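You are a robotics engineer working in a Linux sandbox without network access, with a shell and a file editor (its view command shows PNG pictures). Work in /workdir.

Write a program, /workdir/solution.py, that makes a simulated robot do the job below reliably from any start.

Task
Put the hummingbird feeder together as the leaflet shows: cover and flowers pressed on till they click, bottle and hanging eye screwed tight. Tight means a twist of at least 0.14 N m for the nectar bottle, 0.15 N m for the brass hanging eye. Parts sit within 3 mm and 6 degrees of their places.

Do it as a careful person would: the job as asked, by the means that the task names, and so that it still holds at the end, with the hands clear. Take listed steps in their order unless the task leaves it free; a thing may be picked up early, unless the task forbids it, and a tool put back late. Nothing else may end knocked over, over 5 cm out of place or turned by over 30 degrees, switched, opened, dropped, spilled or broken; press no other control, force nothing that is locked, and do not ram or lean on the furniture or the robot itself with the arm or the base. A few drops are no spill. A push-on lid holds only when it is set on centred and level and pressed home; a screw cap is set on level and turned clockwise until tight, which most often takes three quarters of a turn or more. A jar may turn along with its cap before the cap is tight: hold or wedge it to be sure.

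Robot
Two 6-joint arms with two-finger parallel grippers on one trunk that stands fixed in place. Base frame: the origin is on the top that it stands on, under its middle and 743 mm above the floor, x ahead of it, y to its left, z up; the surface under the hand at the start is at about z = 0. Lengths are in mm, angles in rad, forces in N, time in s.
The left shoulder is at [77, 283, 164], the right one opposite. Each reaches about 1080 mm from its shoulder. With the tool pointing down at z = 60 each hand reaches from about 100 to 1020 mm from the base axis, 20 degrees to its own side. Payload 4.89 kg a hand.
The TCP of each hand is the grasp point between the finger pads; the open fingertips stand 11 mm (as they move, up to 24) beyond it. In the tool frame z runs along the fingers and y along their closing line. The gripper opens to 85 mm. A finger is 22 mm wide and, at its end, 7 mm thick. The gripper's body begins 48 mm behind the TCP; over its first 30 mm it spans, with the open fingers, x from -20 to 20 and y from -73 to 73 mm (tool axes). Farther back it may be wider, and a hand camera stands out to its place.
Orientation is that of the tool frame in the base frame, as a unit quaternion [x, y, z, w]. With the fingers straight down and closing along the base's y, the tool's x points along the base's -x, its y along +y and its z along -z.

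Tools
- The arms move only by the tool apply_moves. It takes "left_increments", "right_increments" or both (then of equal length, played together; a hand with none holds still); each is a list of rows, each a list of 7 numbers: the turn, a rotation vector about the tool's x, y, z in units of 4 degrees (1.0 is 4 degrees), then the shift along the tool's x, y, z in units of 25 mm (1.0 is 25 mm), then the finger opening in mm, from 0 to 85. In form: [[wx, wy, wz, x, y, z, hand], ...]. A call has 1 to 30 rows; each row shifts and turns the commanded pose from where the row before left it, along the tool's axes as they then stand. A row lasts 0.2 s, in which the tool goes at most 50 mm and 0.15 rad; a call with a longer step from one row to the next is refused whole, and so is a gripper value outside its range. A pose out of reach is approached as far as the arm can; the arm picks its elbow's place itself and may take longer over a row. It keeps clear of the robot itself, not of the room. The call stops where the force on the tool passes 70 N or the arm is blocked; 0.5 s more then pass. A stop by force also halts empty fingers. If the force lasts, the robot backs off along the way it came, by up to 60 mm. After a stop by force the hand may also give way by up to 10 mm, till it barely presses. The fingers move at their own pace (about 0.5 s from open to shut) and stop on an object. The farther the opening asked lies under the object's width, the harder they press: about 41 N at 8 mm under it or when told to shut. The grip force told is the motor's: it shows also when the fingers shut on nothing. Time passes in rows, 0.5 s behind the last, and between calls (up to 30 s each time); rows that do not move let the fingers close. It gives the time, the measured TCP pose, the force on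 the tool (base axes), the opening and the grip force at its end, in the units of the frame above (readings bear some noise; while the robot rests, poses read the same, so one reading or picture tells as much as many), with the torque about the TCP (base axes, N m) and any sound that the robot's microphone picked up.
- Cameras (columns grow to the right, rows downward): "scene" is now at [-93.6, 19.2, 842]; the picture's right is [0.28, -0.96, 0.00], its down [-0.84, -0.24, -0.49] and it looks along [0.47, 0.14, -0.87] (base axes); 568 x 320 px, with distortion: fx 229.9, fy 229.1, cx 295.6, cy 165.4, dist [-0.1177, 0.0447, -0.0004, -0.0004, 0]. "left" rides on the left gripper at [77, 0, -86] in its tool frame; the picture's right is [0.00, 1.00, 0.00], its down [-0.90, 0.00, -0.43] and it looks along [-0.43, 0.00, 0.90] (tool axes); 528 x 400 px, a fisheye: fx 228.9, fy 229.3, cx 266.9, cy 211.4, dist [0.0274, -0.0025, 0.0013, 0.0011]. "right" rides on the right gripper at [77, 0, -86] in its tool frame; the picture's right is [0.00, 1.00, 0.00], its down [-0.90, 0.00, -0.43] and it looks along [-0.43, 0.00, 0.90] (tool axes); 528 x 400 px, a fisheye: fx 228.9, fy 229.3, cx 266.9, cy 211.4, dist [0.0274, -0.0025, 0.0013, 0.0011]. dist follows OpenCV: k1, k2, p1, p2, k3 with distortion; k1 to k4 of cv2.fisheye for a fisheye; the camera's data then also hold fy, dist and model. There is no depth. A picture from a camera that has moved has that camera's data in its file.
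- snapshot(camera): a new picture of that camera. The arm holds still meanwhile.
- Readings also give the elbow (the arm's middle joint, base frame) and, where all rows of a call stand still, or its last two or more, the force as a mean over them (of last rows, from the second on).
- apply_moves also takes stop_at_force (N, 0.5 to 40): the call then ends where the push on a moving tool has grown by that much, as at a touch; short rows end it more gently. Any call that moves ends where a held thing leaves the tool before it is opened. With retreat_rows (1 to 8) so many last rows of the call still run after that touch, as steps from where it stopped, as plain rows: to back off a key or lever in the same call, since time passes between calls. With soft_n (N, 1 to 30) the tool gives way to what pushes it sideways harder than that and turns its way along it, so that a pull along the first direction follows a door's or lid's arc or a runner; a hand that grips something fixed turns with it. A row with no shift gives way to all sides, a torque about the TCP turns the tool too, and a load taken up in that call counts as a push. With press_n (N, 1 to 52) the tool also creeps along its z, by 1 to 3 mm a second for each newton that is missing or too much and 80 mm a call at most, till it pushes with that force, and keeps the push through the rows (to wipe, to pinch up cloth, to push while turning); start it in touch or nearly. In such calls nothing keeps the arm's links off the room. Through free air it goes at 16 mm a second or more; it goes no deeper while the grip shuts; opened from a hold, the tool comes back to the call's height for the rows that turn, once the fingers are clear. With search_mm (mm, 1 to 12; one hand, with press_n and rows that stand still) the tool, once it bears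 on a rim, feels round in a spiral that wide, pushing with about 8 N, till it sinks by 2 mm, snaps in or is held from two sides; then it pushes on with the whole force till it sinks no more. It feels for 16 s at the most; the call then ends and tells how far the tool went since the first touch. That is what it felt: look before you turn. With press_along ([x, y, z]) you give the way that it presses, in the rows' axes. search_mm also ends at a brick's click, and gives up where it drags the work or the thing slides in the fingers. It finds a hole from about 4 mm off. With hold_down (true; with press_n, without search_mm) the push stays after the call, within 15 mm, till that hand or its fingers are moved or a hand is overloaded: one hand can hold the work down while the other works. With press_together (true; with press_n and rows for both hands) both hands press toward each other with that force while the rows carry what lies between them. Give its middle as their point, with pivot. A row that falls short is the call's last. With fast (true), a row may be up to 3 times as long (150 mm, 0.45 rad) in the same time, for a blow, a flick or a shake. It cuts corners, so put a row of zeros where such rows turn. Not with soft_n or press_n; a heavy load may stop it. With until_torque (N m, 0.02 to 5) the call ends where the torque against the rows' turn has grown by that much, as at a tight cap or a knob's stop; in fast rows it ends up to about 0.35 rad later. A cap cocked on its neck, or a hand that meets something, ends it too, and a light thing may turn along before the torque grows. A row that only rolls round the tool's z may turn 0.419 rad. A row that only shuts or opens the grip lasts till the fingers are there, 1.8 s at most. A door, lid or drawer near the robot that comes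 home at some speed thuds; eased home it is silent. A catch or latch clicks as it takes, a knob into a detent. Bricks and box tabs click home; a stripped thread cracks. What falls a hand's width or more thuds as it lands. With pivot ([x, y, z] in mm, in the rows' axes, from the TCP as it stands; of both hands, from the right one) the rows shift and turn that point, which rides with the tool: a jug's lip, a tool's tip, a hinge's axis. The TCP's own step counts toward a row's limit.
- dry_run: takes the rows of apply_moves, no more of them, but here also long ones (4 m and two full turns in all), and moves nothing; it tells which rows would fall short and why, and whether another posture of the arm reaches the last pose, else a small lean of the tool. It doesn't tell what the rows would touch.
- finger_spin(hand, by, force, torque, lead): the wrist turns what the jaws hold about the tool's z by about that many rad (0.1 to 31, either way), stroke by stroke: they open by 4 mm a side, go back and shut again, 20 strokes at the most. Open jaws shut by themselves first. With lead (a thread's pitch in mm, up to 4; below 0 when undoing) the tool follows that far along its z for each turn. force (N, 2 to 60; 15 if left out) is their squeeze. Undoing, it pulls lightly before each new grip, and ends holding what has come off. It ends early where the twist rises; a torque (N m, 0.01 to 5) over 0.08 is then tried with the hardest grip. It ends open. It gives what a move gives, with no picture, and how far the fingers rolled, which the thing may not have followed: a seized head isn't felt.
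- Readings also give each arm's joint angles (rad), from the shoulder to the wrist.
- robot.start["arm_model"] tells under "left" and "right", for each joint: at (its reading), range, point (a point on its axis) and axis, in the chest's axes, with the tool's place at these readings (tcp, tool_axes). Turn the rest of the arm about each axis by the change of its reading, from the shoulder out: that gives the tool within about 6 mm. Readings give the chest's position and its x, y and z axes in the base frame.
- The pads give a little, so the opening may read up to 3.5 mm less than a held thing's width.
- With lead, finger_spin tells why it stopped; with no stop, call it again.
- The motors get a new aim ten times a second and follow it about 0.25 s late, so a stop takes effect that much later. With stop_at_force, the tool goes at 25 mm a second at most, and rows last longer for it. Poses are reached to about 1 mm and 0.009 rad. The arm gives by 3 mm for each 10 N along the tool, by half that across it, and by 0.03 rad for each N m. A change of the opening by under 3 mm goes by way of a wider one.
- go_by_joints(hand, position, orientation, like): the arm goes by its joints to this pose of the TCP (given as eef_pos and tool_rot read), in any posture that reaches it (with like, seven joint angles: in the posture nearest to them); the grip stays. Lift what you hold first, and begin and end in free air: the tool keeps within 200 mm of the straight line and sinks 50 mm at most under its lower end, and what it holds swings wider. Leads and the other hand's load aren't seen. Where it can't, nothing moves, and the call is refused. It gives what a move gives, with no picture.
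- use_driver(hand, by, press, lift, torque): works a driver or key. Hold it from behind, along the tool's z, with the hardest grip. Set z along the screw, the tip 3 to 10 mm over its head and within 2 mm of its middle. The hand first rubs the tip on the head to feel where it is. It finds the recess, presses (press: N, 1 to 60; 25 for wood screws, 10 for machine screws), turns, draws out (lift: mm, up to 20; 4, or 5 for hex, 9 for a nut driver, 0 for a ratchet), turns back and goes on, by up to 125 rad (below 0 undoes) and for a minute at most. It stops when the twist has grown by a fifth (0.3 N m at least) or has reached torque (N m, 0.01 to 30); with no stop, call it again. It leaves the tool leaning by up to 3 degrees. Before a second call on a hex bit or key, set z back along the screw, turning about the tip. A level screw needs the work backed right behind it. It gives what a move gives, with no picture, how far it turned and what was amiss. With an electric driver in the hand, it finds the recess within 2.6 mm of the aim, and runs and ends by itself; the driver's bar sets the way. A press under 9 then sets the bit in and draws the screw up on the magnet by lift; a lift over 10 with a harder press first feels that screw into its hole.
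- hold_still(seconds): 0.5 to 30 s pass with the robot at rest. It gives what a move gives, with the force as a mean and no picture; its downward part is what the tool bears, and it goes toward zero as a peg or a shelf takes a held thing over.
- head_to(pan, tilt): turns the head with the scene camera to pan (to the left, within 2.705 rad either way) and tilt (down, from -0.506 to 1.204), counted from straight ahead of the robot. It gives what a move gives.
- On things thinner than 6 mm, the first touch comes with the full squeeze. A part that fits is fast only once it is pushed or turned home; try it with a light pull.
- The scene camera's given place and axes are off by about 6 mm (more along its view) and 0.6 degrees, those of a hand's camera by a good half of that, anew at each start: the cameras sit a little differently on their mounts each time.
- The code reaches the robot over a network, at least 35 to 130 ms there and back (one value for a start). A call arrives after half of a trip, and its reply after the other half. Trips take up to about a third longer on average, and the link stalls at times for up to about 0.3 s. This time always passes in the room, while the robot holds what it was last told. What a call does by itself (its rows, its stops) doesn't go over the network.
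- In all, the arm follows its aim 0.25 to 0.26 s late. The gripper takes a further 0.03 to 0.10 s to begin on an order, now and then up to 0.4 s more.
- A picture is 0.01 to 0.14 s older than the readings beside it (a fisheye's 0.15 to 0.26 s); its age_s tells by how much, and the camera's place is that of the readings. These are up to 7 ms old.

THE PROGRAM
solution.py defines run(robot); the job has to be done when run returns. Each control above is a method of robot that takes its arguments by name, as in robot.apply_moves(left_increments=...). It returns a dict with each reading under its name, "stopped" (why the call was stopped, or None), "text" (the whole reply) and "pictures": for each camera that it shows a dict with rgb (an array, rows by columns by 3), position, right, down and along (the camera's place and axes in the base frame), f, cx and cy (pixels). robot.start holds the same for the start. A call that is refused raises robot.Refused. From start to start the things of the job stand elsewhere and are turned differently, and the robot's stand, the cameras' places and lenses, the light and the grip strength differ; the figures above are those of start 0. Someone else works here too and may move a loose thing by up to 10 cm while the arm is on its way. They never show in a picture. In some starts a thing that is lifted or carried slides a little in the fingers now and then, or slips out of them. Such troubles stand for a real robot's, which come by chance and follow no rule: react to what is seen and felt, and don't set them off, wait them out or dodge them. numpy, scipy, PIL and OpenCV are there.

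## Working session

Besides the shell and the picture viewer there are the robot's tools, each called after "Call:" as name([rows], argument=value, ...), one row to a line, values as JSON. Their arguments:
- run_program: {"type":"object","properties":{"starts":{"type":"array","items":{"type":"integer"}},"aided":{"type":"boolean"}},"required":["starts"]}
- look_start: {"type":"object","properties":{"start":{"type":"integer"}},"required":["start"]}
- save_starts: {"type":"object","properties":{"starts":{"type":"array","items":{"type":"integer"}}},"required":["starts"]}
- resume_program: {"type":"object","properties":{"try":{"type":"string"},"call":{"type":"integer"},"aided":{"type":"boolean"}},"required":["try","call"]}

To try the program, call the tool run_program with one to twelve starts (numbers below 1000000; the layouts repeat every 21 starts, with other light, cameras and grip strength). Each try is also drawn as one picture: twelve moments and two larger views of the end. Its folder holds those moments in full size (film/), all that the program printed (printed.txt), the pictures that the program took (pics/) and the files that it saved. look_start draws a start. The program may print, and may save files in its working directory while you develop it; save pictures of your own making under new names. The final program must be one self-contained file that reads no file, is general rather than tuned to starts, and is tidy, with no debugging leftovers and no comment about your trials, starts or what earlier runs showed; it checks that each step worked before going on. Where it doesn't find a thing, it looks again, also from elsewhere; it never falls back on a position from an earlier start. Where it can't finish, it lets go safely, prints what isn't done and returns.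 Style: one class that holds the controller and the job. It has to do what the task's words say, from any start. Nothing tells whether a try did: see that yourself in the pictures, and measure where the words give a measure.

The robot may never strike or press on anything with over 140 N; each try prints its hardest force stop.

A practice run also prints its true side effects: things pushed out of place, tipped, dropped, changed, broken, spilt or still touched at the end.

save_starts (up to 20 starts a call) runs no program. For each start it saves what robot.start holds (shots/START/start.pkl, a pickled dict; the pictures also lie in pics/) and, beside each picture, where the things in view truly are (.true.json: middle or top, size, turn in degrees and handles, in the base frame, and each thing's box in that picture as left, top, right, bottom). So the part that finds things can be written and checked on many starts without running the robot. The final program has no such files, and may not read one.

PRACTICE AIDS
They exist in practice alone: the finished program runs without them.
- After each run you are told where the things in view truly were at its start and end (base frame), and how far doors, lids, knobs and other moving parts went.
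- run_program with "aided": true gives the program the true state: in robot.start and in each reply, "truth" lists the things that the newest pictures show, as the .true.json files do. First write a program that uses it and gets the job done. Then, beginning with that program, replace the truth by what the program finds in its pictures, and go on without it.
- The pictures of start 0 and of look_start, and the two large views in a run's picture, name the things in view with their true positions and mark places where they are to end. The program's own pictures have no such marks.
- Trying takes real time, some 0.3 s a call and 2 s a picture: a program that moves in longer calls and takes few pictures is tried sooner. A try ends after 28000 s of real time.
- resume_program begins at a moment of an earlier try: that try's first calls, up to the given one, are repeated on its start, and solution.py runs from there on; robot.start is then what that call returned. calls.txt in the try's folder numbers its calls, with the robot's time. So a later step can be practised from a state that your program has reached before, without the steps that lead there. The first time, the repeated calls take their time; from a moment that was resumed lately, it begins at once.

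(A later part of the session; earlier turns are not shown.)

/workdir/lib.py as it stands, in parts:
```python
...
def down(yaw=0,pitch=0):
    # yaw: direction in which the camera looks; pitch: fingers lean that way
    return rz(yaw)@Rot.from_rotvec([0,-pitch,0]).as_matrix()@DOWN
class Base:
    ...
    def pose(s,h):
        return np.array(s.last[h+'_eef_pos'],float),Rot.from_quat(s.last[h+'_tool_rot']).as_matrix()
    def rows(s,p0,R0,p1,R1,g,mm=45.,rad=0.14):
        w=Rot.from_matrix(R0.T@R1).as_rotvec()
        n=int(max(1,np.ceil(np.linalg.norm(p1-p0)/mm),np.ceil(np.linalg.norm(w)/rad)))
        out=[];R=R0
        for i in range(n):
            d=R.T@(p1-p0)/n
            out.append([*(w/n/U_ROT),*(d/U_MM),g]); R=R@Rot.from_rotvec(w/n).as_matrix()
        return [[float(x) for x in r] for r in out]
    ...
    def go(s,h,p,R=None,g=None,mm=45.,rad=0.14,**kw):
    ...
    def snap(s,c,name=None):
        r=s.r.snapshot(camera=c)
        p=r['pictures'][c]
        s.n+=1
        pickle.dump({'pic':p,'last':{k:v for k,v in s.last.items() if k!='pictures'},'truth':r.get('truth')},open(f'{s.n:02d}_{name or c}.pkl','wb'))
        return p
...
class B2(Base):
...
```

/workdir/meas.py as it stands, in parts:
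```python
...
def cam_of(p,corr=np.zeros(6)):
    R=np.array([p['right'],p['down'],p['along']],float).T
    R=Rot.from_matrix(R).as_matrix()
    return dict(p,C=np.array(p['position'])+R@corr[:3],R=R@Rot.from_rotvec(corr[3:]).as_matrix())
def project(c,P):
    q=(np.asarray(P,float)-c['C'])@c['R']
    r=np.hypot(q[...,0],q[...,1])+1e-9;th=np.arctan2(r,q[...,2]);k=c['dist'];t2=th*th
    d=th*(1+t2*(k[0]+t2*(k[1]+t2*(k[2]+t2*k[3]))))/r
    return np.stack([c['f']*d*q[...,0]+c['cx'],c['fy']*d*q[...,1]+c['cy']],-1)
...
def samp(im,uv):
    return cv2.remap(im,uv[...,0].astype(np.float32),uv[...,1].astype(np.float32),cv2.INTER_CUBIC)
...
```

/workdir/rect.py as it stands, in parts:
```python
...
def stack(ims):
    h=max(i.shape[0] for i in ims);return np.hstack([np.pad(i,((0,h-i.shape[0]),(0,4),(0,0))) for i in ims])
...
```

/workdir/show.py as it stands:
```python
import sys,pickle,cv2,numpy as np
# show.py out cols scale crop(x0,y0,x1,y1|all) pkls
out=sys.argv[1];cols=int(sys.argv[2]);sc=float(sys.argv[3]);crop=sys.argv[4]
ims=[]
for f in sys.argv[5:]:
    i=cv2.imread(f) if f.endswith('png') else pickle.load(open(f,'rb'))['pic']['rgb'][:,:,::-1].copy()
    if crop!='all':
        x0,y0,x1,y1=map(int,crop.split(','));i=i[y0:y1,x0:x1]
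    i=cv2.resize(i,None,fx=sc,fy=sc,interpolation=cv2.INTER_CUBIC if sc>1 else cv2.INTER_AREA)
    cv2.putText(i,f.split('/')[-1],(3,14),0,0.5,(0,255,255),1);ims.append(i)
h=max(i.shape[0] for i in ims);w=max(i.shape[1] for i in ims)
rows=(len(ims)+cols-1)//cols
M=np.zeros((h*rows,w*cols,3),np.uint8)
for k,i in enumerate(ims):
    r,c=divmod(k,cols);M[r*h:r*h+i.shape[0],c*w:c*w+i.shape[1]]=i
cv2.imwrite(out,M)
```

View /workdir/v/a.png

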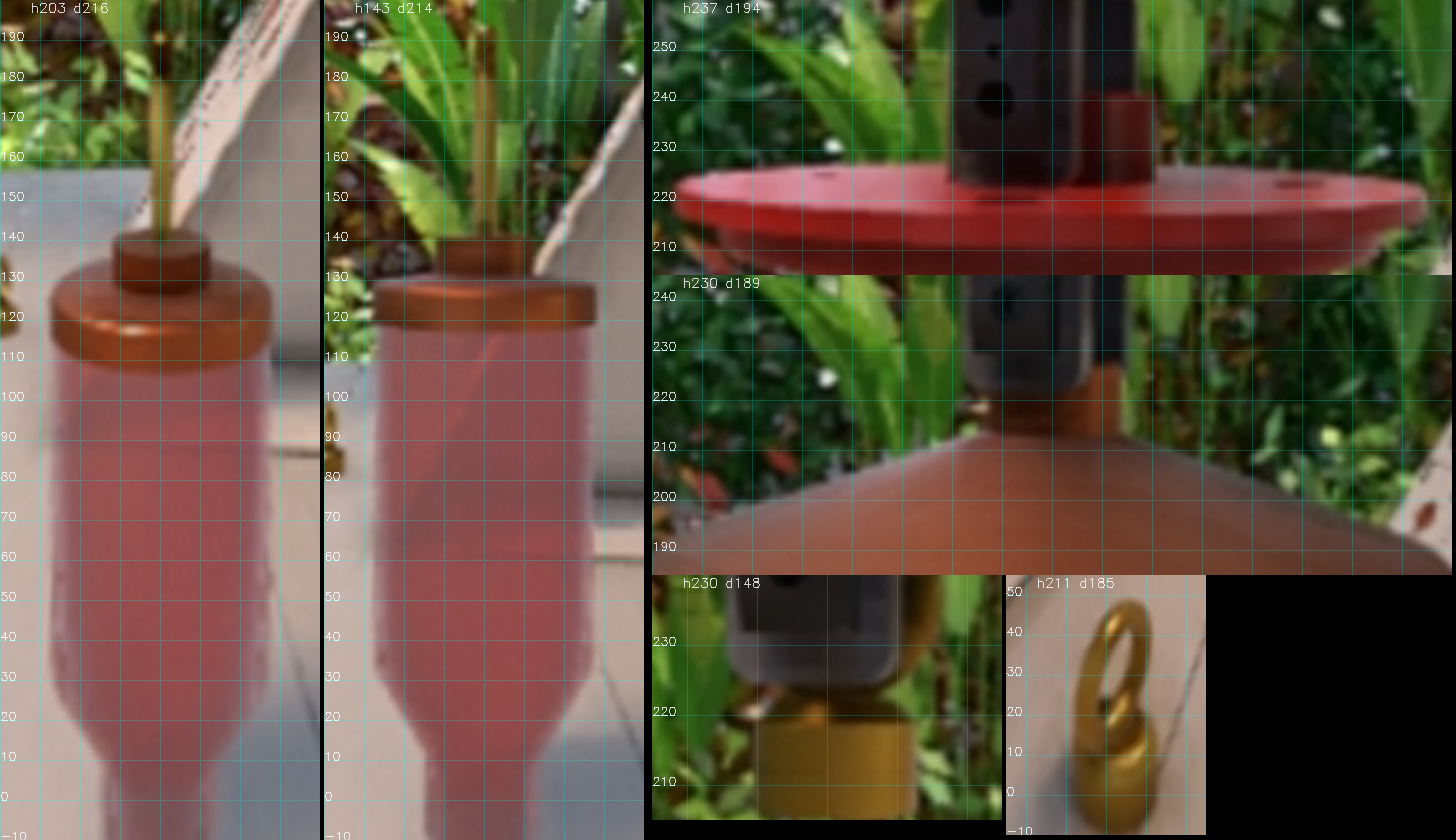

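```bash
cd /workdir
python3 - <<'E'
import pickle,numpy as np
for s in [0,1,2,4,14,15,18,21,22,35]:
    st=pickle.load(open(f'shots/{s}/start.pkl','rb'));m=st['arm_model']
    p=st['pictures']
    print(s,m['left']['point'][0],m['right']['point'][0],st['chest position'],p['scene']['position'],p['scene']['f'],p['scene']['rgb'].shape,p['left']['f'],p['left']['rgb'].shape,p['left']['model'],p['left']['dist'],(p['left']['position']-st['left_eef_pos']).round(1),p['left']['along'],(p['right']['position']-st['right_eef_pos']).round(1))
E
mkdir -p src; cat > e8.py <<'E'
def run(robot):
    b=B2(robot);rng=np.random.default_rng(0);out=[]
    b.go('left',[420,351,330],down(0)); b.go('right',[420,-250,330],down(0))
    def dry(h,way):
        p,R=b.pose(h);rows=[]
        for q,S in way:
            q=np.array(q,float);rows+=b.rows(p,R,q,S,85.,1e4,10.);p,R=q,S
        t=robot.dry_run(**{h+'_increments':rows})['text']
        out.append((h,way,t,{k:b.pose(k) for k in('left','right')}))
    for i in range(160): # near the own base
        a=rng.uniform(-1,0.8);r=rng.uniform(170,320);z=rng.uniform(20,330)
        yaw=a+0.6+rng.uniform(-2,2);R=down(yaw,rng.uniform(-.6,.6)*(i%2))
        u=np.array([np.cos(a),np.sin(a),0])
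        dry('left',[([60,420,z]+u*430,R),([60,420,z]+u*r,R)])
    for i in range(120): # near the mast
        a=rng.uniform(-2.4,0.6);r=rng.uniform(40,160);z=rng.uniform(20,330)
        yaw=1.2+rng.uniform(-2,2);R=down(yaw,rng.uniform(-.6,.6)*(i%2))
        u=np.array([np.cos(a),np.sin(a),0])
        dry('right',[([200,-100,330],down(1.0)),([0,0,330]+u*170,R),([0,0,z]+u*170,R),([0,0,z]+u*r,R)])
    for i in range(100): # near the other arm
        p=[rng.uniform(100,500),rng.uniform(100,330),rng.uniform(20,330)]
        R=down(1+rng.uniform(-2,2),rng.uniform(-.6,.6)*(i%2))
        dry('right',[([p[0],0,p[2]],R),(p,R)])
    pickle.dump(out,open('dry.pkl','wb'))
E
cat lib.py e8.py > solution.py
```

```text
0 [60.0, 420.0, 0.0] [60.0, -420.0, 0.0] [0.2, 0.1, 164.1] [-93.6  19.2 842. ] 229.9 (320, 568, 3) 228.9 (400, 528, 3) fisheye [ 0.0274 -0.0025  0.0013  0.0011] [-77.5   0.2  86.6] [ 0.4305 -0.001  -0.9026] [-77.2   0.   86.2]
1 [60.0, 420.0, 0.0] [60.0, -420.0, 0.0] [-0.2, 0.1, 163.9] [-87.5  14.8 847. ] 217.5 (320, 568, 3) 228.9 (400, 528, 3) fisheye [ 0.0274 -0.0025  0.0013  0.0011] [-76.9   0.9  86.5] [ 4.298e-01  3.000e-04 -9.029e-01] [-76.7   0.4  86.1]
2 [60.0, 420.0, 0.0] [60.0, -420.0, 0.0] [-0.0, 0.0, 164.1] [-92.7  17.7 842.4] 220.0 (320, 568, 3) 228.9 (400, 528, 3) fisheye [ 0.0274 -0.0025  0.0013  0.0011] [-77.    0.8  86.5] [ 4.309e-01 -2.000e-04 -9.024e-01] [-77.    0.1  86.2]
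4 [60.0, 420.0, 0.0] [60.0, -420.0, 0.0] [0.0, 0.1, 164.0] [-106.6   24.1  833.1] 258.4 (320, 568, 3) 228.9 (400, 528, 3) fisheye [ 0.0274 -0.0025  0.0013  0.0011] [-76.4   0.5  86.2] [ 4.310e-01  8.000e-04 -9.024e-01] [-76.5  -0.1  86.1]
14 [60.0, 420.0, 0.0] [60.0, -420.0, 0.0] [-0.1, 0.0, 164.0] [-104.3  -16.3  832.7] 294.9 (320, 568, 3) 228.9 (400, 528, 3) fisheye [ 0.0274 -0.0025  0.0013  0.0011] [-76.6  -1.   86.6] [ 0.4313  0.0014 -0.9022] [-76.9  -0.5  86.2]
15 [60.0, 420.0, 0.0] [60.0, -420.0, 0.0] [0.0, 0.0, 163.9] [-101.3  -17.5  835.2] 218.2 (320, 568, 3) 228.9 (400, 528, 3) fisheye [ 0.0274 -0.0025  0.0013  0.0011] [-75.6  -0.2  86.8] [ 0.4302 -0.0018 -0.9027] [-76.6  -0.2  86.2]
18 [60.0, 420.0, 0.0] [60.0, -420.0, 0.0] [0.0, -0.1, 164.1] [-108.1  -26.5  832.9] 235.5 (320, 568, 3) 228.9 (400, 528, 3) fisheye [ 0.0274 -0.0025  0.0013  0.0011] [-76.9   0.8  86.5] [ 4.298e-01  5.000e-04 -9.029e-01] [-76.5   0.2  86.1]
21 [60.0, 420.0, 0.0] [60.0, -420.0, 0.0] [-0.2, -0.3, 163.8] [-100.1   25.5  838.4] 284.3 (320, 568, 3) 228.9 (400, 528, 3) fisheye [ 0.0274 -0.0025  0.0013  0.0011] [-76.3  -0.3  86.5] [ 4.301e-01  1.000e-04 -9.029e-01] [-76.9  -0.1  86.1]
22 [60.0, 420.0, 0.0] [60.0, -420.0, 0.0] [0.0, -0.1, 163.9] [-100.2   36.8  843.2] 234.4 (320, 568, 3) 228.9 (400, 528, 3) fisheye [ 0.0274 -0.0025  0.0013  0.0011] [-75.9  -0.3  86.6] [ 0.4303  0.0015 -0.9027] [-76.3  -0.1  86. ]
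35 [60.0, 420.0, 0.0] [60.0, -420.0, 0.0] [-0.1, -0.0, 164.1] [-100.3   -1.   834. ] 259.8 (320, 568, 3) 228.9 (400, 528, 3) fisheye [ 0.0274 -0.0025  0.0013  0.0011] [-76.3   0.8  86.5] [ 0.432  -0.0016 -0.9019] [-76.8   0.2  86.2]
```

Call:
run_program(starts=[0], aided=true)

```text
start 0: the program ran to its end; ended at 44 s after 382 calls; force stops 0; side effects: none; picture: runs/011_start0/film.png
truly, at the start (base frame, mm): nectar dish middle [300.0, 100.0, 15.0], turned -178.0 degrees; copper rain roof middle [276.0, 480.0, 18.0], turned -10.0 degrees; ant moat cup middle [151.0, 200.0, 14.0], turned -59.0 degrees; feeder cover middle [296.0, 287.0, 14.0], turned -81.0 degrees; feeding flower middle [166.0, 84.0, 10.0], turned 171.0 degrees; feeding flower middle [379.0, -200.0, 10.0], turned -152.0 degrees; feeding flower middle [211.0, -217.0, 10.0], turned 135.0 degrees; feeding flower middle [172.0, 0.0, 10.0], turned 2.0 degrees; nectar bottle middle [524.0, -2.0, 96.0], turned 149.0 degrees; brass hanging eye middle [452.0, 306.0, 23.0], turned 78.0 degrees; leaflet middle [613.0, 370.0, 133.0], turned -98.0 degrees; drying block middle [305.0, -115.0, 10.0], turned -90.0 degrees
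truly, at the end (base frame, mm): nectar dish middle [300.0, 100.0, 15.0], turned -178.0 degrees; copper rain roof middle [276.0, 480.0, 18.0], turned -10.0 degrees; ant moat cup middle [151.0, 200.0, 14.0], turned -59.0 degrees; feeder cover middle [296.0, 287.0, 14.0], turned -81.0 degrees; feeding flower middle [166.0, 84.0, 10.0], turned 171.0 degrees; feeding flower middle [379.0, -200.0, 10.0], turned -152.0 degrees; feeding flower middle [211.0, -217.0, 10.0], turned 135.0 degrees; feeding flower middle [172.0, 0.0, 10.0], turned 2.0 degrees; nectar bottle middle [524.0, -2.0, 96.0], turned 149.0 degrees; brass hanging eye middle [452.0, 306.0, 23.0], turned 78.0 degrees; leaflet middle [613.0, 370.0, 133.0], turned -98.0 degrees; drying block middle [305.0, -115.0, 10.0], turned -90.0 degrees
go left [420. 351. 330.] err [ 0.4 -0.2 -2.4] [-0.002 -0.006  0.   ] F [-0.1, -0.9, 0.2] [-0.04, -0.05, 0.02] open 85.3 0.0 t 1.4
go right [ 420. -250.  330.] err [2.9 1.3 2.4] [ 0.006 -0.004 -0.002] F [-1.5, -0.9, 0.2] [0.04, -0.02, 0.01] open 85.2 0.1 t 3.0
```

```bash
cd /workdir; python3 - <<'E'
import pickle,numpy as np,glob,re,collections
from scipy.spatial.transform import Rotation as Rot
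for f in sorted(glob.glob('runs/009_start*/*.pkl'))+sorted(glob.glob('runs/010_start*/0[1-6]*.pkl')):
    d=pickle.load(open(f,'rb'));p=d['pic'];l=d['last']
    R=Rot.from_quat(l['right_tool_rot']).as_matrix()
    print(f[5:24],(R.T@(p['position']-l['right_eef_pos'])).round(2),(R.T@p['along']).round(4),(R.T@p['right']).round(4))
D=pickle.load(open('runs/011_start0/dry.pkl','rb'))
for a,b in[(0,160),(160,280),(280,380)]:
    print(collections.Counter((re.findall(r'\(row (\d): ([^;]*);',d[2]) or ['ok'])[0] for d in D[a:b]))
E
```

```text
009_start4/01_ud.pk [ 77.2   -0.21 -86.18] [-0.4308  0.0018  0.9024] [ 2.9e-03  1.0e+00 -6.0e-04]
009_start4/02_ud.pk [ 77.02  -0.37 -86.18] [-4.304e-01 -2.000e-04  9.026e-01] [7.e-04 1.e+00 6.e-04]
009_start4/03_cup.p [ 76.69  -0.28 -85.99] [-0.4304 -0.0014  0.9027] [-2.0e-04  1.0e+00  1.4e-03]
009_start4/04_cup.p [ 76.48  -0.49 -85.96] [-0.432   0.001   0.9018] [ 1.e-03  1.e+00 -7.e-04]
009_start4/05_hand. [ 7.702e+01 -8.000e-02 -8.607e+01] [-0.4308 -0.      0.9025] [-3.e-04  1.e+00 -1.e-04]
009_start4/06_hand. [ 7.689e+01 -8.000e-02 -8.602e+01] [-4.308e-01  1.000e-04  9.025e-01] [-1.e-04  1.e+00 -1.e-04]
009_start7/01_fl.pk [ 77.26   0.22 -86.03] [-4.314e-01 -7.000e-04  9.022e-01] [-1.3e-03  1.0e+00  1.0e-04]
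009_start7/02_fl.pk [ 77.05   0.14 -86.36] [-4.296e-01 -3.000e-04  9.030e-01] [7.e-04 1.e+00 6.e-04]
009_start7/03_fl.pk [ 76.66   0.28 -86.35] [-4.303e-01  8.000e-04  9.027e-01] [ 5.e-04  1.e+00 -7.e-04]
009_start7/04_fl.pk [ 77.06   0.19 -86.28] [-0.4305 -0.0013  0.9026] [2.0e-04 1.0e+00 1.6e-03]
009_start7/05_fl.pk [ 7.686e+01 -2.000e-02 -8.612e+01] [-4.295e-01 -3.000e-04  9.031e-01] [5.e-04 1.e+00 6.e-04]
009_start7/06_fl.pk [ 77.55   0.19 -86.43] [-4.314e-01 -5.000e-04  9.022e-01] [-1.e-04  1.e+00  4.e-04]
009_start7/07_fl.pk [ 76.89   0.33 -86.09] [-4.287e-01 -2.000e-04  9.035e-01] [-1.e-03  1.e+00 -2.e-04]
009_start7/08_fl.pk [ 76.86  -0.12 -86.46] [-4.301e-01 -7.000e-04  9.027e-01] [3.e-04 1.e+00 1.e-03]
010_start0/01_open. [ 7.680e+01  7.000e-02 -8.609e+01] [-4.289e-01 -1.000e-04  9.033e-01] [0.0022 1.     0.0012]
010_start0/02_held. [ 76.92   0.12 -86.08] [-4.297e-01  9.000e-04  9.029e-01] [ 1.7e-03  1.0e+00 -2.0e-04]
010_start0/03_after [ 76.73   0.13 -86.22] [-0.4297  0.0011  0.9029] [ 1.2e-03  1.0e+00 -5.0e-04]
010_start0/04_open. [ 77.16   0.34 -86.11] [-4.299e-01 -4.000e-04  9.028e-01] [0.0014 1.     0.0012]
010_start0/05_held. [ 76.73   0.12 -86.54] [-4.289e-01 -6.000e-04  9.033e-01] [0.0021 1.     0.0016]
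010_start0/06_after [ 76.84   0.44 -86.27] [-4.298e-01 -9.000e-04  9.030e-01] [0.0023 1.     0.0021]
Counter({'ok': 136, ('2', "the arm would meet the robot's body"): 21, ('2', "the arm can't take that pose from this posture"): 2, ('1', 'joint 6 at its end (1 is at the shoulder)'): 1})
Counter({'ok': 92, ('4', "the arm would meet the robot's body"): 24, ('2', "the arm would meet the robot's body"): 2, ('3', "the arm would meet the robot's body"): 2})
Counter({'ok': 65, ('2', 'the arm would meet the other arm'): 34, ('1', "the arm would meet the robot's body"): 1})
```

```bash
cd /workdir; cat > src/a_head.py <<'E'
"""Puts the hummingbird feeder together: cover, four flowers, bottle, roof, ant moat, hanging eye.

Parts are found by colour in the scene and hand pictures and then measured by fitting their
outlines. Lengths are in mm, angles in rad, forces in N, torques in N m. A frame is a 4 x 4 matrix.
"""
import itertools

import cv2
import numpy as np
from scipy.spatial.transform import Rotation

UP = np.array([0.0, 0.0, 1.0])
HANDS = ("left", "right")


# ---------------------------------------------------------------- frames

def unit(v):
    v = np.asarray(v, float)
    return v / (np.linalg.norm(v, axis=-1, keepdims=True) + 1e-12)


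def turn(vector):
    return Rotation.from_rotvec(vector).as_matrix()


def turn_vector(matrix):
    return Rotation.from_matrix(matrix).as_rotvec()


def wrap(angle, period=2 * np.pi):
    return (angle + period / 2) % period - period / 2


def heading(angle):
    return np.stack([np.cos(angle), np.sin(angle), np.zeros_like(angle)], -1)


def frame(position=(0, 0, 0), axes=None):
    out = np.eye(4)
    out[:3, 3] = position
    if axes is not None:
        out[:3, :3] = axes
    return out


def inverse(pose):
    return frame(-pose[:3, :3].T @ pose[:3, 3], pose[:3, :3].T)


def apply(pose, points):
    return np.asarray(points, float) @ pose[:3, :3].T + pose[:3, 3]


def shifted(pose, by):
    return frame(pose[:3, 3] + by, pose[:3, :3])


def tilt_of(pose):
    return float(np.arccos(np.clip(pose[2, 2], -1, 1)))


def yaw_of(pose):
    return float(np.arctan2(pose[1, 0], pose[0, 0]))


def gap(a, b):
    """Distance on the table between two frames."""
    return float(np.linalg.norm(a[:2, 3] - b[:2, 3]))


def fingers_down(yaw, lean=0.0):
    """Tool axes: the camera looks towards yaw and the fingers lean that way from straight down."""
    return turn(UP * yaw) @ turn([0, -lean, 0]) @ np.diag([-1.0, 1.0, -1.0])

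E
cat > src/d_arm.py <<'E'

# ---------------------------------------------------------------- arms

SIDE = {"left": 1.0, "right": -1.0}
UPPER_ARM, FOREARM, WRIST_OFFSET, WRIST_LINK, TOOL_LENGTH = 425.0, 392.0, 134.0, 100.0, 242.0
ROLL_LIMIT = 2.95
CAMERA = frame([77.0, 0.0, -86.2], np.array([[0, 1, 0], [-0.9026, 0, -0.4305], [-0.4305, 0, 0.9026]]).T)
CAMERA_SLANT = 0.445
MAST = np.array([[0, 0, 0, 0, 0, 40, 48], [-30, 0, 150, 40, 0, 150, 36], [0, 0, 40, 0, 0, 900, 26]], float)


def fingertip(opening):
    """How far the fingertips stand beyond the TCP at this opening."""
    return float(np.sqrt(57.5 ** 2 - (opening / 2 - 5.7) ** 2) - 33.0)


def hand_balls(opening):
    """The gripper and its camera as balls (x, y, z, radius) in the tool frame."""
    tip, half = fingertip(opening), opening / 2
    balls = [(0, 0, -68, 22), (0, 0, -100, 40), (80, 0, -97, 20), (55, 0, -112, 15), (-45, 0, -100, 21)]
    for side in (-1, 1):
        balls += [(x, side * (half + 3.5), tip - z, 3.5) for x in (-7.5, 0, 7.5) for z in (3.5, 10)]
        balls += [(x, side * (half + 5), tip - z, 5.5) for x in (-5.5, 5.5) for z in (18, 28)]
        balls += [(0, side * (half + 13), tip - 42, 14), (0, side * (half + 16), tip - 58, 17),
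                  (0, side * (38 + half / 3), -68, 22), (0, side * 30, -75, 24)]
    return np.array(balls, float)


def arm_plane(shoulder, side, position, tool_z):
    """Forward and inward directions of the arm's plane and the direction of the last wrist link."""
    reach = position - TOOL_LENGTH * tool_z - shoulder
    radius = np.maximum(np.hypot(reach[..., 0], reach[..., 1]), WRIST_OFFSET + 1e-3)
    azimuth = np.arctan2(reach[..., 1], reach[..., 0]) + side * np.arcsin(WRIST_OFFSET / radius)
    forward, inward = heading(azimuth), heading(azimuth - side * np.pi / 2)
    return forward, inward, side * np.cross(inward, tool_z)


def roll_of(shoulder, side, poses):
    """Angle of the last joint, counted anticlockwise from above when the fingers point down."""
    tool_x, tool_z = poses[..., :3, 0], poses[..., :3, 2]
    link = unit(arm_plane(shoulder, side, poses[..., :3, 3], tool_z)[2])
    return np.arctan2((np.cross(link, tool_x) * tool_z).sum(-1), -(link * tool_x).sum(-1))


def poses_with_roll(shoulder, side, position, tool_z, roll):
    link = unit(arm_plane(shoulder, side, position, tool_z)[2])
    tool_x = np.cross(tool_z, link) * np.sin(roll)[:, None] - link * np.cos(roll)[:, None]
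    poses = np.tile(np.eye(4), (len(roll), 1, 1))
    poses[:, :3] = np.stack([tool_x, np.cross(tool_z, tool_x), tool_z, position], -1)
    return poses


def arm_links(shoulder, side, poses):
    """Elbow-up solution for each pose: the links as capsules (end, end, radius), and if it exists."""
    position, tool_z = poses[:, :3, 3], poses[:, :3, 2]
    forward, inward, link = arm_plane(shoulder, side, position, tool_z)
    wrist3 = position - TOOL_LENGTH * tool_z
    wrist2 = wrist3 - WRIST_LINK * unit(link)
    wrist1 = wrist2 - (WRIST_OFFSET - 7) * inward
    out, up = ((wrist1 - shoulder) * forward).sum(-1), wrist1[:, 2] - shoulder[2]
    bend = np.arccos(np.clip((out ** 2 + up ** 2 - UPPER_ARM ** 2 - FOREARM ** 2) / (2 * UPPER_ARM * FOREARM), -1, 1))
    pitch = np.arctan2(out, up) - np.arctan2(FOREARM * np.sin(bend), UPPER_ARM + FOREARM * np.cos(bend))
    elbow = shoulder + UPPER_ARM * (np.sin(pitch)[:, None] * forward + np.cos(pitch)[:, None] * UP)
    wrist_angle = pitch + bend + np.arctan2(link[:, 2], (link * forward).sum(-1))
    exists = ((np.linalg.norm((wrist3 - shoulder)[:, :2], axis=1) > WRIST_OFFSET + 25) & (bend > 0.35) & (bend < 2.8)
              & (pitch > -1.3) & (wrist_angle > -0.9) & (wrist_angle < 4.4) & (forward[:, 0] > -0.97)
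              & (np.linalg.norm(link, axis=1) > 0.4) & (abs(roll_of(shoulder, side, poses)) < ROLL_LIMIT))
    top = np.broadcast_to(shoulder, position.shape)
    links = [(top - 150 * UP, top + 10 * UP, 68), (top, top + 150 * inward, 64),
             (top + 138 * inward, elbow + 138 * inward, 52), (elbow + 150 * inward, elbow, 62),
             (elbow + 7 * inward, wrist1, 46), (wrist1 - 15 * inward, wrist2, 44),
             (wrist2 - 20 * unit(link), wrist3, 44), (wrist3 - 10 * tool_z, position - 120 * tool_z, 42)]
    return np.stack([np.column_stack([a, b, np.full(len(a), r)]) for a, b, r in links], 1), exists


def link_balls(links):
    steps = np.linspace(0, 1, 8)[:, None]
    centres = links[..., None, :3] * (1 - steps) + links[..., None, 3:6] * steps
    radii = np.broadcast_to(links[..., None, 6:], centres.shape[:-1] + (1,))
    return np.concatenate([centres, radii], -1).reshape(links.shape[:-2] + (-1, 4))


def placed_balls(poses, balls):
    centres = np.einsum("nij,kj->nki", poses[:, :3, :3], balls[:, :3]) + poses[:, None, :3, 3]
    return np.concatenate([centres, np.broadcast_to(balls[:, 3:], centres.shape[:2] + (1,))], -1)


def capsule_room(balls, capsules):
    """Least room between the balls (n, k, 4) and the capsules ((n,) m, 7), for each n."""
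    start, span = capsules[..., None, :, :3], capsules[..., None, :, 3:6] - capsules[..., None, :, :3]
    offset = balls[:, :, None, :3] - start
    along = np.clip((offset * span).sum(-1) / ((span * span).sum(-1) + 1e-9), 0, 1)
    room = np.linalg.norm(offset - along[..., None] * span, axis=-1) - capsules[..., None, :, 6] - balls[:, :, 3:]
    return room.min((1, 2))

E
cat > drytest.py <<'E'
import pickle,re
exec(open('src/a_head.py').read()+open('src/d_arm.py').read())
D=pickle.load(open('runs/011_start0/dry.pkl','rb'))
SH={h:np.array([60,420*SIDE[h],164.]) for h in HANDS}
st=pickle.load(open('shots/0/start.pkl','rb'))
for h in HANDS:
    T=frame(st[h+'_eef_pos'],Rotation.from_quat(st[h+'_tool_rot']).as_matrix())[None]
    print(arm_links(SH[h],SIDE[h],T)[0][0,2,3:6],st[h+'_elbow'],roll_of(SH[h],SIDE[h],T),st[h+'_joint angles'],np.abs(poses_with_roll(SH[h],SIDE[h],T[:,:3,3],T[:,:3,2],roll_of(SH[h],SIDE[h],T))-T).max())
res={0:[],1:[],2:[]}
for i,(h,way,t,cur) in enumerate(D):
    o='left' if h=='right' else 'right'
    p0,p1,R=np.array(way[-2][0],float),np.array(way[-1][0],float),way[-1][1]
    m=re.findall(r'\(row (\d): ([^;]*); short by ([\d.]+) mm and ([\d.]+)',t)
    if m and (int(m[0][0])!=len(way) or 'meet' not in m[0][1]):continue
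    short=float(m[0][2]) if m else 0
    T=frame(p1+unit(p0-p1)*short,R)[None]
    L,ex=arm_links(SH[h],SIDE[h],T);Lo,_=arm_links(SH[o],SIDE[o],frame(*cur[o])[None])
    hb=placed_balls(T,hand_balls(85));B=np.concatenate([link_balls(L[:,5:]),hb],1)
    own=capsule_room(B,L[:,:3])[0];ownw=capsule_room(link_balls(L[:,5:]),L[:,:3])[0]
    allb=np.concatenate([link_balls(L[:,2:]),hb],1)
    mast=capsule_room(allb,MAST)[0];oth=capsule_room(allb,Lo[0])[0]
    g=0 if i<160 else 1 if i<280 else 2
    res[g].append((bool(m),round([own,mast,oth][g]),int(T[0,2,3]),bool(ex[0]),short,round(ownw)))
for g in res:
    print(g,'short:',sorted((r[1],r[2])+(() if r[3] else ('X',)) for r in res[g] if r[0]))
    print(g,'ok   :',sorted((r[1],r[2])+(() if r[3] else ('X',)) for r in res[g] if not r[0])[:22])
E
python3 drytest.py
```

```text
[104.89275482 286.51631889 588.07045104] [87.7, 417.0, 587.8] [-0.12360024] [-0.124, 0.066, 0.0, 1.581, 1.648, 1.571, -0.124] 1.000088900582341e-12
[  94.50867472 -261.62680423  580.40855206] [140.7, -384.9, 578.3] [-0.33963895] [0.339, 0.201, 0.0, 1.592, 1.792, 1.571, 0.339] 9.99866855977416e-13
0 short: [(16, 129), (17, 178), (18, 213), (21, 81), (23, 56), (23, 63), (23, 198, 'X'), (26, 22), (26, 32), (26, 39), (26, 45), (26, 88), (26, 108), (26, 146), (27, 42), (28, 44), (29, 48), (29, 79), (29, 160), (29, 190), (36, 163)]
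0 ok   : [(23, 42), (24, 56), (27, 71), (27, 106), (27, 167), (31, 178), (32, 242), (35, 242), (36, 32), (39, 61), (42, 62), (43, 202), (47, 228), (50, 87), (53, 46), (53, 91), (54, 227), (56, 115), (56, 259), (57, 64), (57, 92), (58, 118)]
1 short: [(-40, 194), (-38, 94), (-38, 159), (-29, 49), (-29, 167), (-26, 103), (-25, 84), (-25, 138), (-24, 48), (-20, 55), (-15, 206), (-14, 111), (-12, 189), (-11, 21), (-11, 140), (-9, 45), (-6, 58), (-4, 289), (6, 242), (9, 278), (10, 42), (16, 191), (16, 289), (23, 219)]
1 ok   : [(-63, 312), (-62, 176), (-44, 214), (-44, 266), (-41, 127), (-40, 169), (-35, 44), (-34, 80), (-33, 133), (-33, 161), (-31, 187), (-31, 319), (-30, 263), (-29, 41), (-29, 143), (-29, 203), (-27, 193), (-26, 328), (-25, 34), (-21, 127), (-18, 192), (-18, 305)]
2 short: [(-13, 325), (-5, 295), (-4, 313), (-3, 255), (-3, 306), (-2, 326), (1, 116), (4, 23), (4, 234), (6, 270), (9, 90), (11, 172), (12, 201), (13, 25), (13, 119), (15, 110), (15, 185), (17, 28), (17, 105), (18, 82), (21, 78), (22, 63), (22, 83), (23, 118), (29, 153), (31, 130), (31, 197), (32, 199), (33, 166), (41, 145), (55, 121), (55, 123), (88, 49), (107, 39)]
2 ok   : [(10, 313), (12, 283), (13, 262), (20, 207), (21, 61), (26, 147), (34, 115), (36, 268), (42, 317), (44, 257), (45, 324), (46, 232), (52, 303), (54, 146), (55, 183), (57, 170), (61, 121), (61, 127), (62, 137), (63, 311), (65, 124), (72, 278)]
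```

```bash
cd /workdir; cat > e9.py <<'E'
def run(robot):
    b=B2(robot);h='right'
    b.go(h,[300,-200,380],down(1.0))
    b.go(h,[80,-200,400],down(1.57))
    b.go(h,[-40,-200,420],down(1.57,0.5));b.last=robot.hold_still(seconds=.5);b.snap(h,'mast')
    b.go(h,[-40,-200,420],down(1.57,0.0));b.last=robot.hold_still(seconds=.5);b.snap(h,'mast')
    b.go(h,[300,-200,400],down(1.57))
    b.go(h,[300,0,400],down(2.6,0.7));b.last=robot.hold_still(seconds=.5);b.snap(h,'room')
    b.go(h,[300,-200,400],down(1.0))
    b.go('left',[400,350,420],down(-0.5)); b.go('left',[380,330,420],down(-2.3,0.5));b.last=robot.hold_still(seconds=.5);b.snap('left','room')
    for pan in [2.3,1.2]:
        robot.head_to(pan=pan,tilt=1.0);b.snap('scene')
E
cat lib.py e9.py > solution.py
```

```text
(no output)
```

Call:
run_program(starts=[15], aided=true)

```text
start 15: the program ran to its end; ended at 29 s after 21 calls; force stops 0; side effects: none; picture: runs/012_start15/film.png
truly, at the start (base frame, mm): nectar dish middle [260.0, 30.0, 15.0], turned 142.0 degrees; copper rain roof middle [-163.0, -289.0, 18.0], turned 141.0 degrees; ant moat cup middle [233.0, -179.0, 14.0], turned 33.0 degrees; feeder cover middle [78.0, -121.0, 14.0], turned 45.0 degrees; feeding flower middle [525.0, 138.0, 10.0], turned 15.0 degrees; feeding flower middle [318.0, 206.0, 10.0], turned 98.0 degrees; feeding flower middle [361.0, 252.0, 10.0], turned 118.0 degrees; feeding flower middle [298.0, 274.0, 10.0], turned 75.0 degrees; nectar bottle middle [422.0, -68.0, 96.0], turned 32.0 degrees; brass hanging eye middle [107.0, -11.0, 23.0], turned 148.0 degrees; drying block middle [407.0, 189.0, 10.0], turned 44.0 degrees
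truly, at the end (base frame, mm): nectar dish middle [260.0, 30.0, 15.0], turned 142.0 degrees; copper rain roof middle [-163.0, -289.0, 18.0], turned 141.0 degrees; ant moat cup middle [233.0, -179.0, 14.0], turned 33.0 degrees; feeder cover middle [78.0, -121.0, 14.0], turned 45.0 degrees; feeding flower middle [525.0, 138.0, 10.0], turned 15.0 degrees; feeding flower middle [318.0, 206.0, 10.0], turned 98.0 degrees; feeding flower middle [361.0, 252.0, 10.0], turned 118.0 degrees; feeding flower middle [298.0, 274.0, 10.0], turned 75.0 degrees; nectar bottle middle [422.0, -68.0, 96.0], turned 32.0 degrees; brass hanging eye middle [107.0, -11.0, 23.0], turned 148.0 degrees; drying block middle [407.0, 189.0, 10.0], turned 44.0 degrees
go right [ 300. -200.  380.] err [-0.7  0.9 -0.8] [ 0.0002 -0.0045  0.0033] F [0.0, -0.2, -0.2] [0.04, -0.02, -0.04] open 85.1 0.0 t 2.4
go right [  80. -200.  400.] err [ 2.5 -2.9  2.1] [-0.0014  0.0014 -0.0063] F [-0.1, -0.1, -0.8] [-0.02, 0.03, 0.02] open 85.1 0.0 t 3.9
go right [ -40. -200.  420.] err [0.  3.1 0. ] [-0.0028 -0.0024 -0.0013] F [0.7, -0.2, -0.2] [-0.03, 0.02, 0.02] open 85.1 0.1 t 5.3
go right [ -40. -200.  420.] err [-0.7 -1.2  0.5] [ 0.0014  0.0014 -0.002 ] F [0.4, 0.0, 0.0] [-0.02, -0.02, 0.02] open 85.1 0.0 t 7.8
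go right [ 300. -200.  400.] err [-0.8  2.4 -1. ] [ 0.      0.0085 -0.002 ] F [-0.4, 1.0, 0.1] [-0.02, 0.03, 0.01] open 85.1 0.1 t 11.0
go right [300.   0. 400.] err [-1.3 -1.4  0.3] [-0.0048 -0.0093  0.0102] F [0.3, -0.2, -0.1] [-0.01, 0.04, -0.03] open 85.1 0.1 t 13.4
go right [ 300. -200.  400.] err [0.8 0.  0. ] [ 0.0002 -0.0045  0.0016] F [-0.5, -0.6, 0.2] [-0.05, 0.02, 0.02] open 85.1 0.1 t 17.9
go left [400. 350. 420.] err [-1.  -2.7  0.9] [ 0.0034 -0.0029  0.0008] F [-0.9, -0.1, -0.4] [0.03, 0.02, 0.0] open 85.3 0.0 t 19.4
go left [380. 330. 420.] err [ 1.9  2.8 -0.3] [ 0.0007  0.0025 -0.0026] F [0.5, 0.5, -0.4] [0.04, 0.04, 0.02] open 85.3 0.1 t 22.8
```

```bash
cd /workdir; d=$(ls -d runs/*_start* | tail -1); python3 show.py v/a.png 3 1 all $d/*.pkl; python3 - <<E
from rect import *
def rect2(f,o,e,x0,x1,z0,z1,s):
    p=cam_of(pickle.load(open(f,'rb'))['pic'])
    X,Z=np.meshgrid(np.arange(x0,x1,1/s),np.arange(z1,z0,-1/s))
    im=samp(p['rgb'],project(p,np.array(o)+X[...,None]*e+Z[...,None]*[0,0,1]))[:,:,::-1].copy()
    for x in range(x0,x1,50):cv2.line(im,(int((x-x0)*s),0),(int((x-x0)*s),im.shape[0]),(255,255,0),1);cv2.putText(im,str(x),(int((x-x0)*s),10),0,.35,(0,255,255))
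    for z in range(z0,z1,50):cv2.line(im,(0,int((z1-z)*s)),(im.shape[1],int((z1-z)*s)),(255,255,0),1);cv2.putText(im,str(z),(0,int((z1-z)*s)),0,.4,(0,255,255))
    return im
a=stack([rect2('$d/01_mast.pkl',[0,0,0],np.array([1,0,0]),-250,150,-50,600,1.),rect2('$d/02_mast.pkl',[0,0,0],np.array([1,0,0]),-250,150,-50,600,1.)])
i=cv2.imread('v/a.png');cv2.imwrite('v/a.png',np.vstack([i,np.pad(a,((0,0),(0,i.shape[1]-a.shape[1]),(0,0)))]))
E
```

```text
(no output)
```

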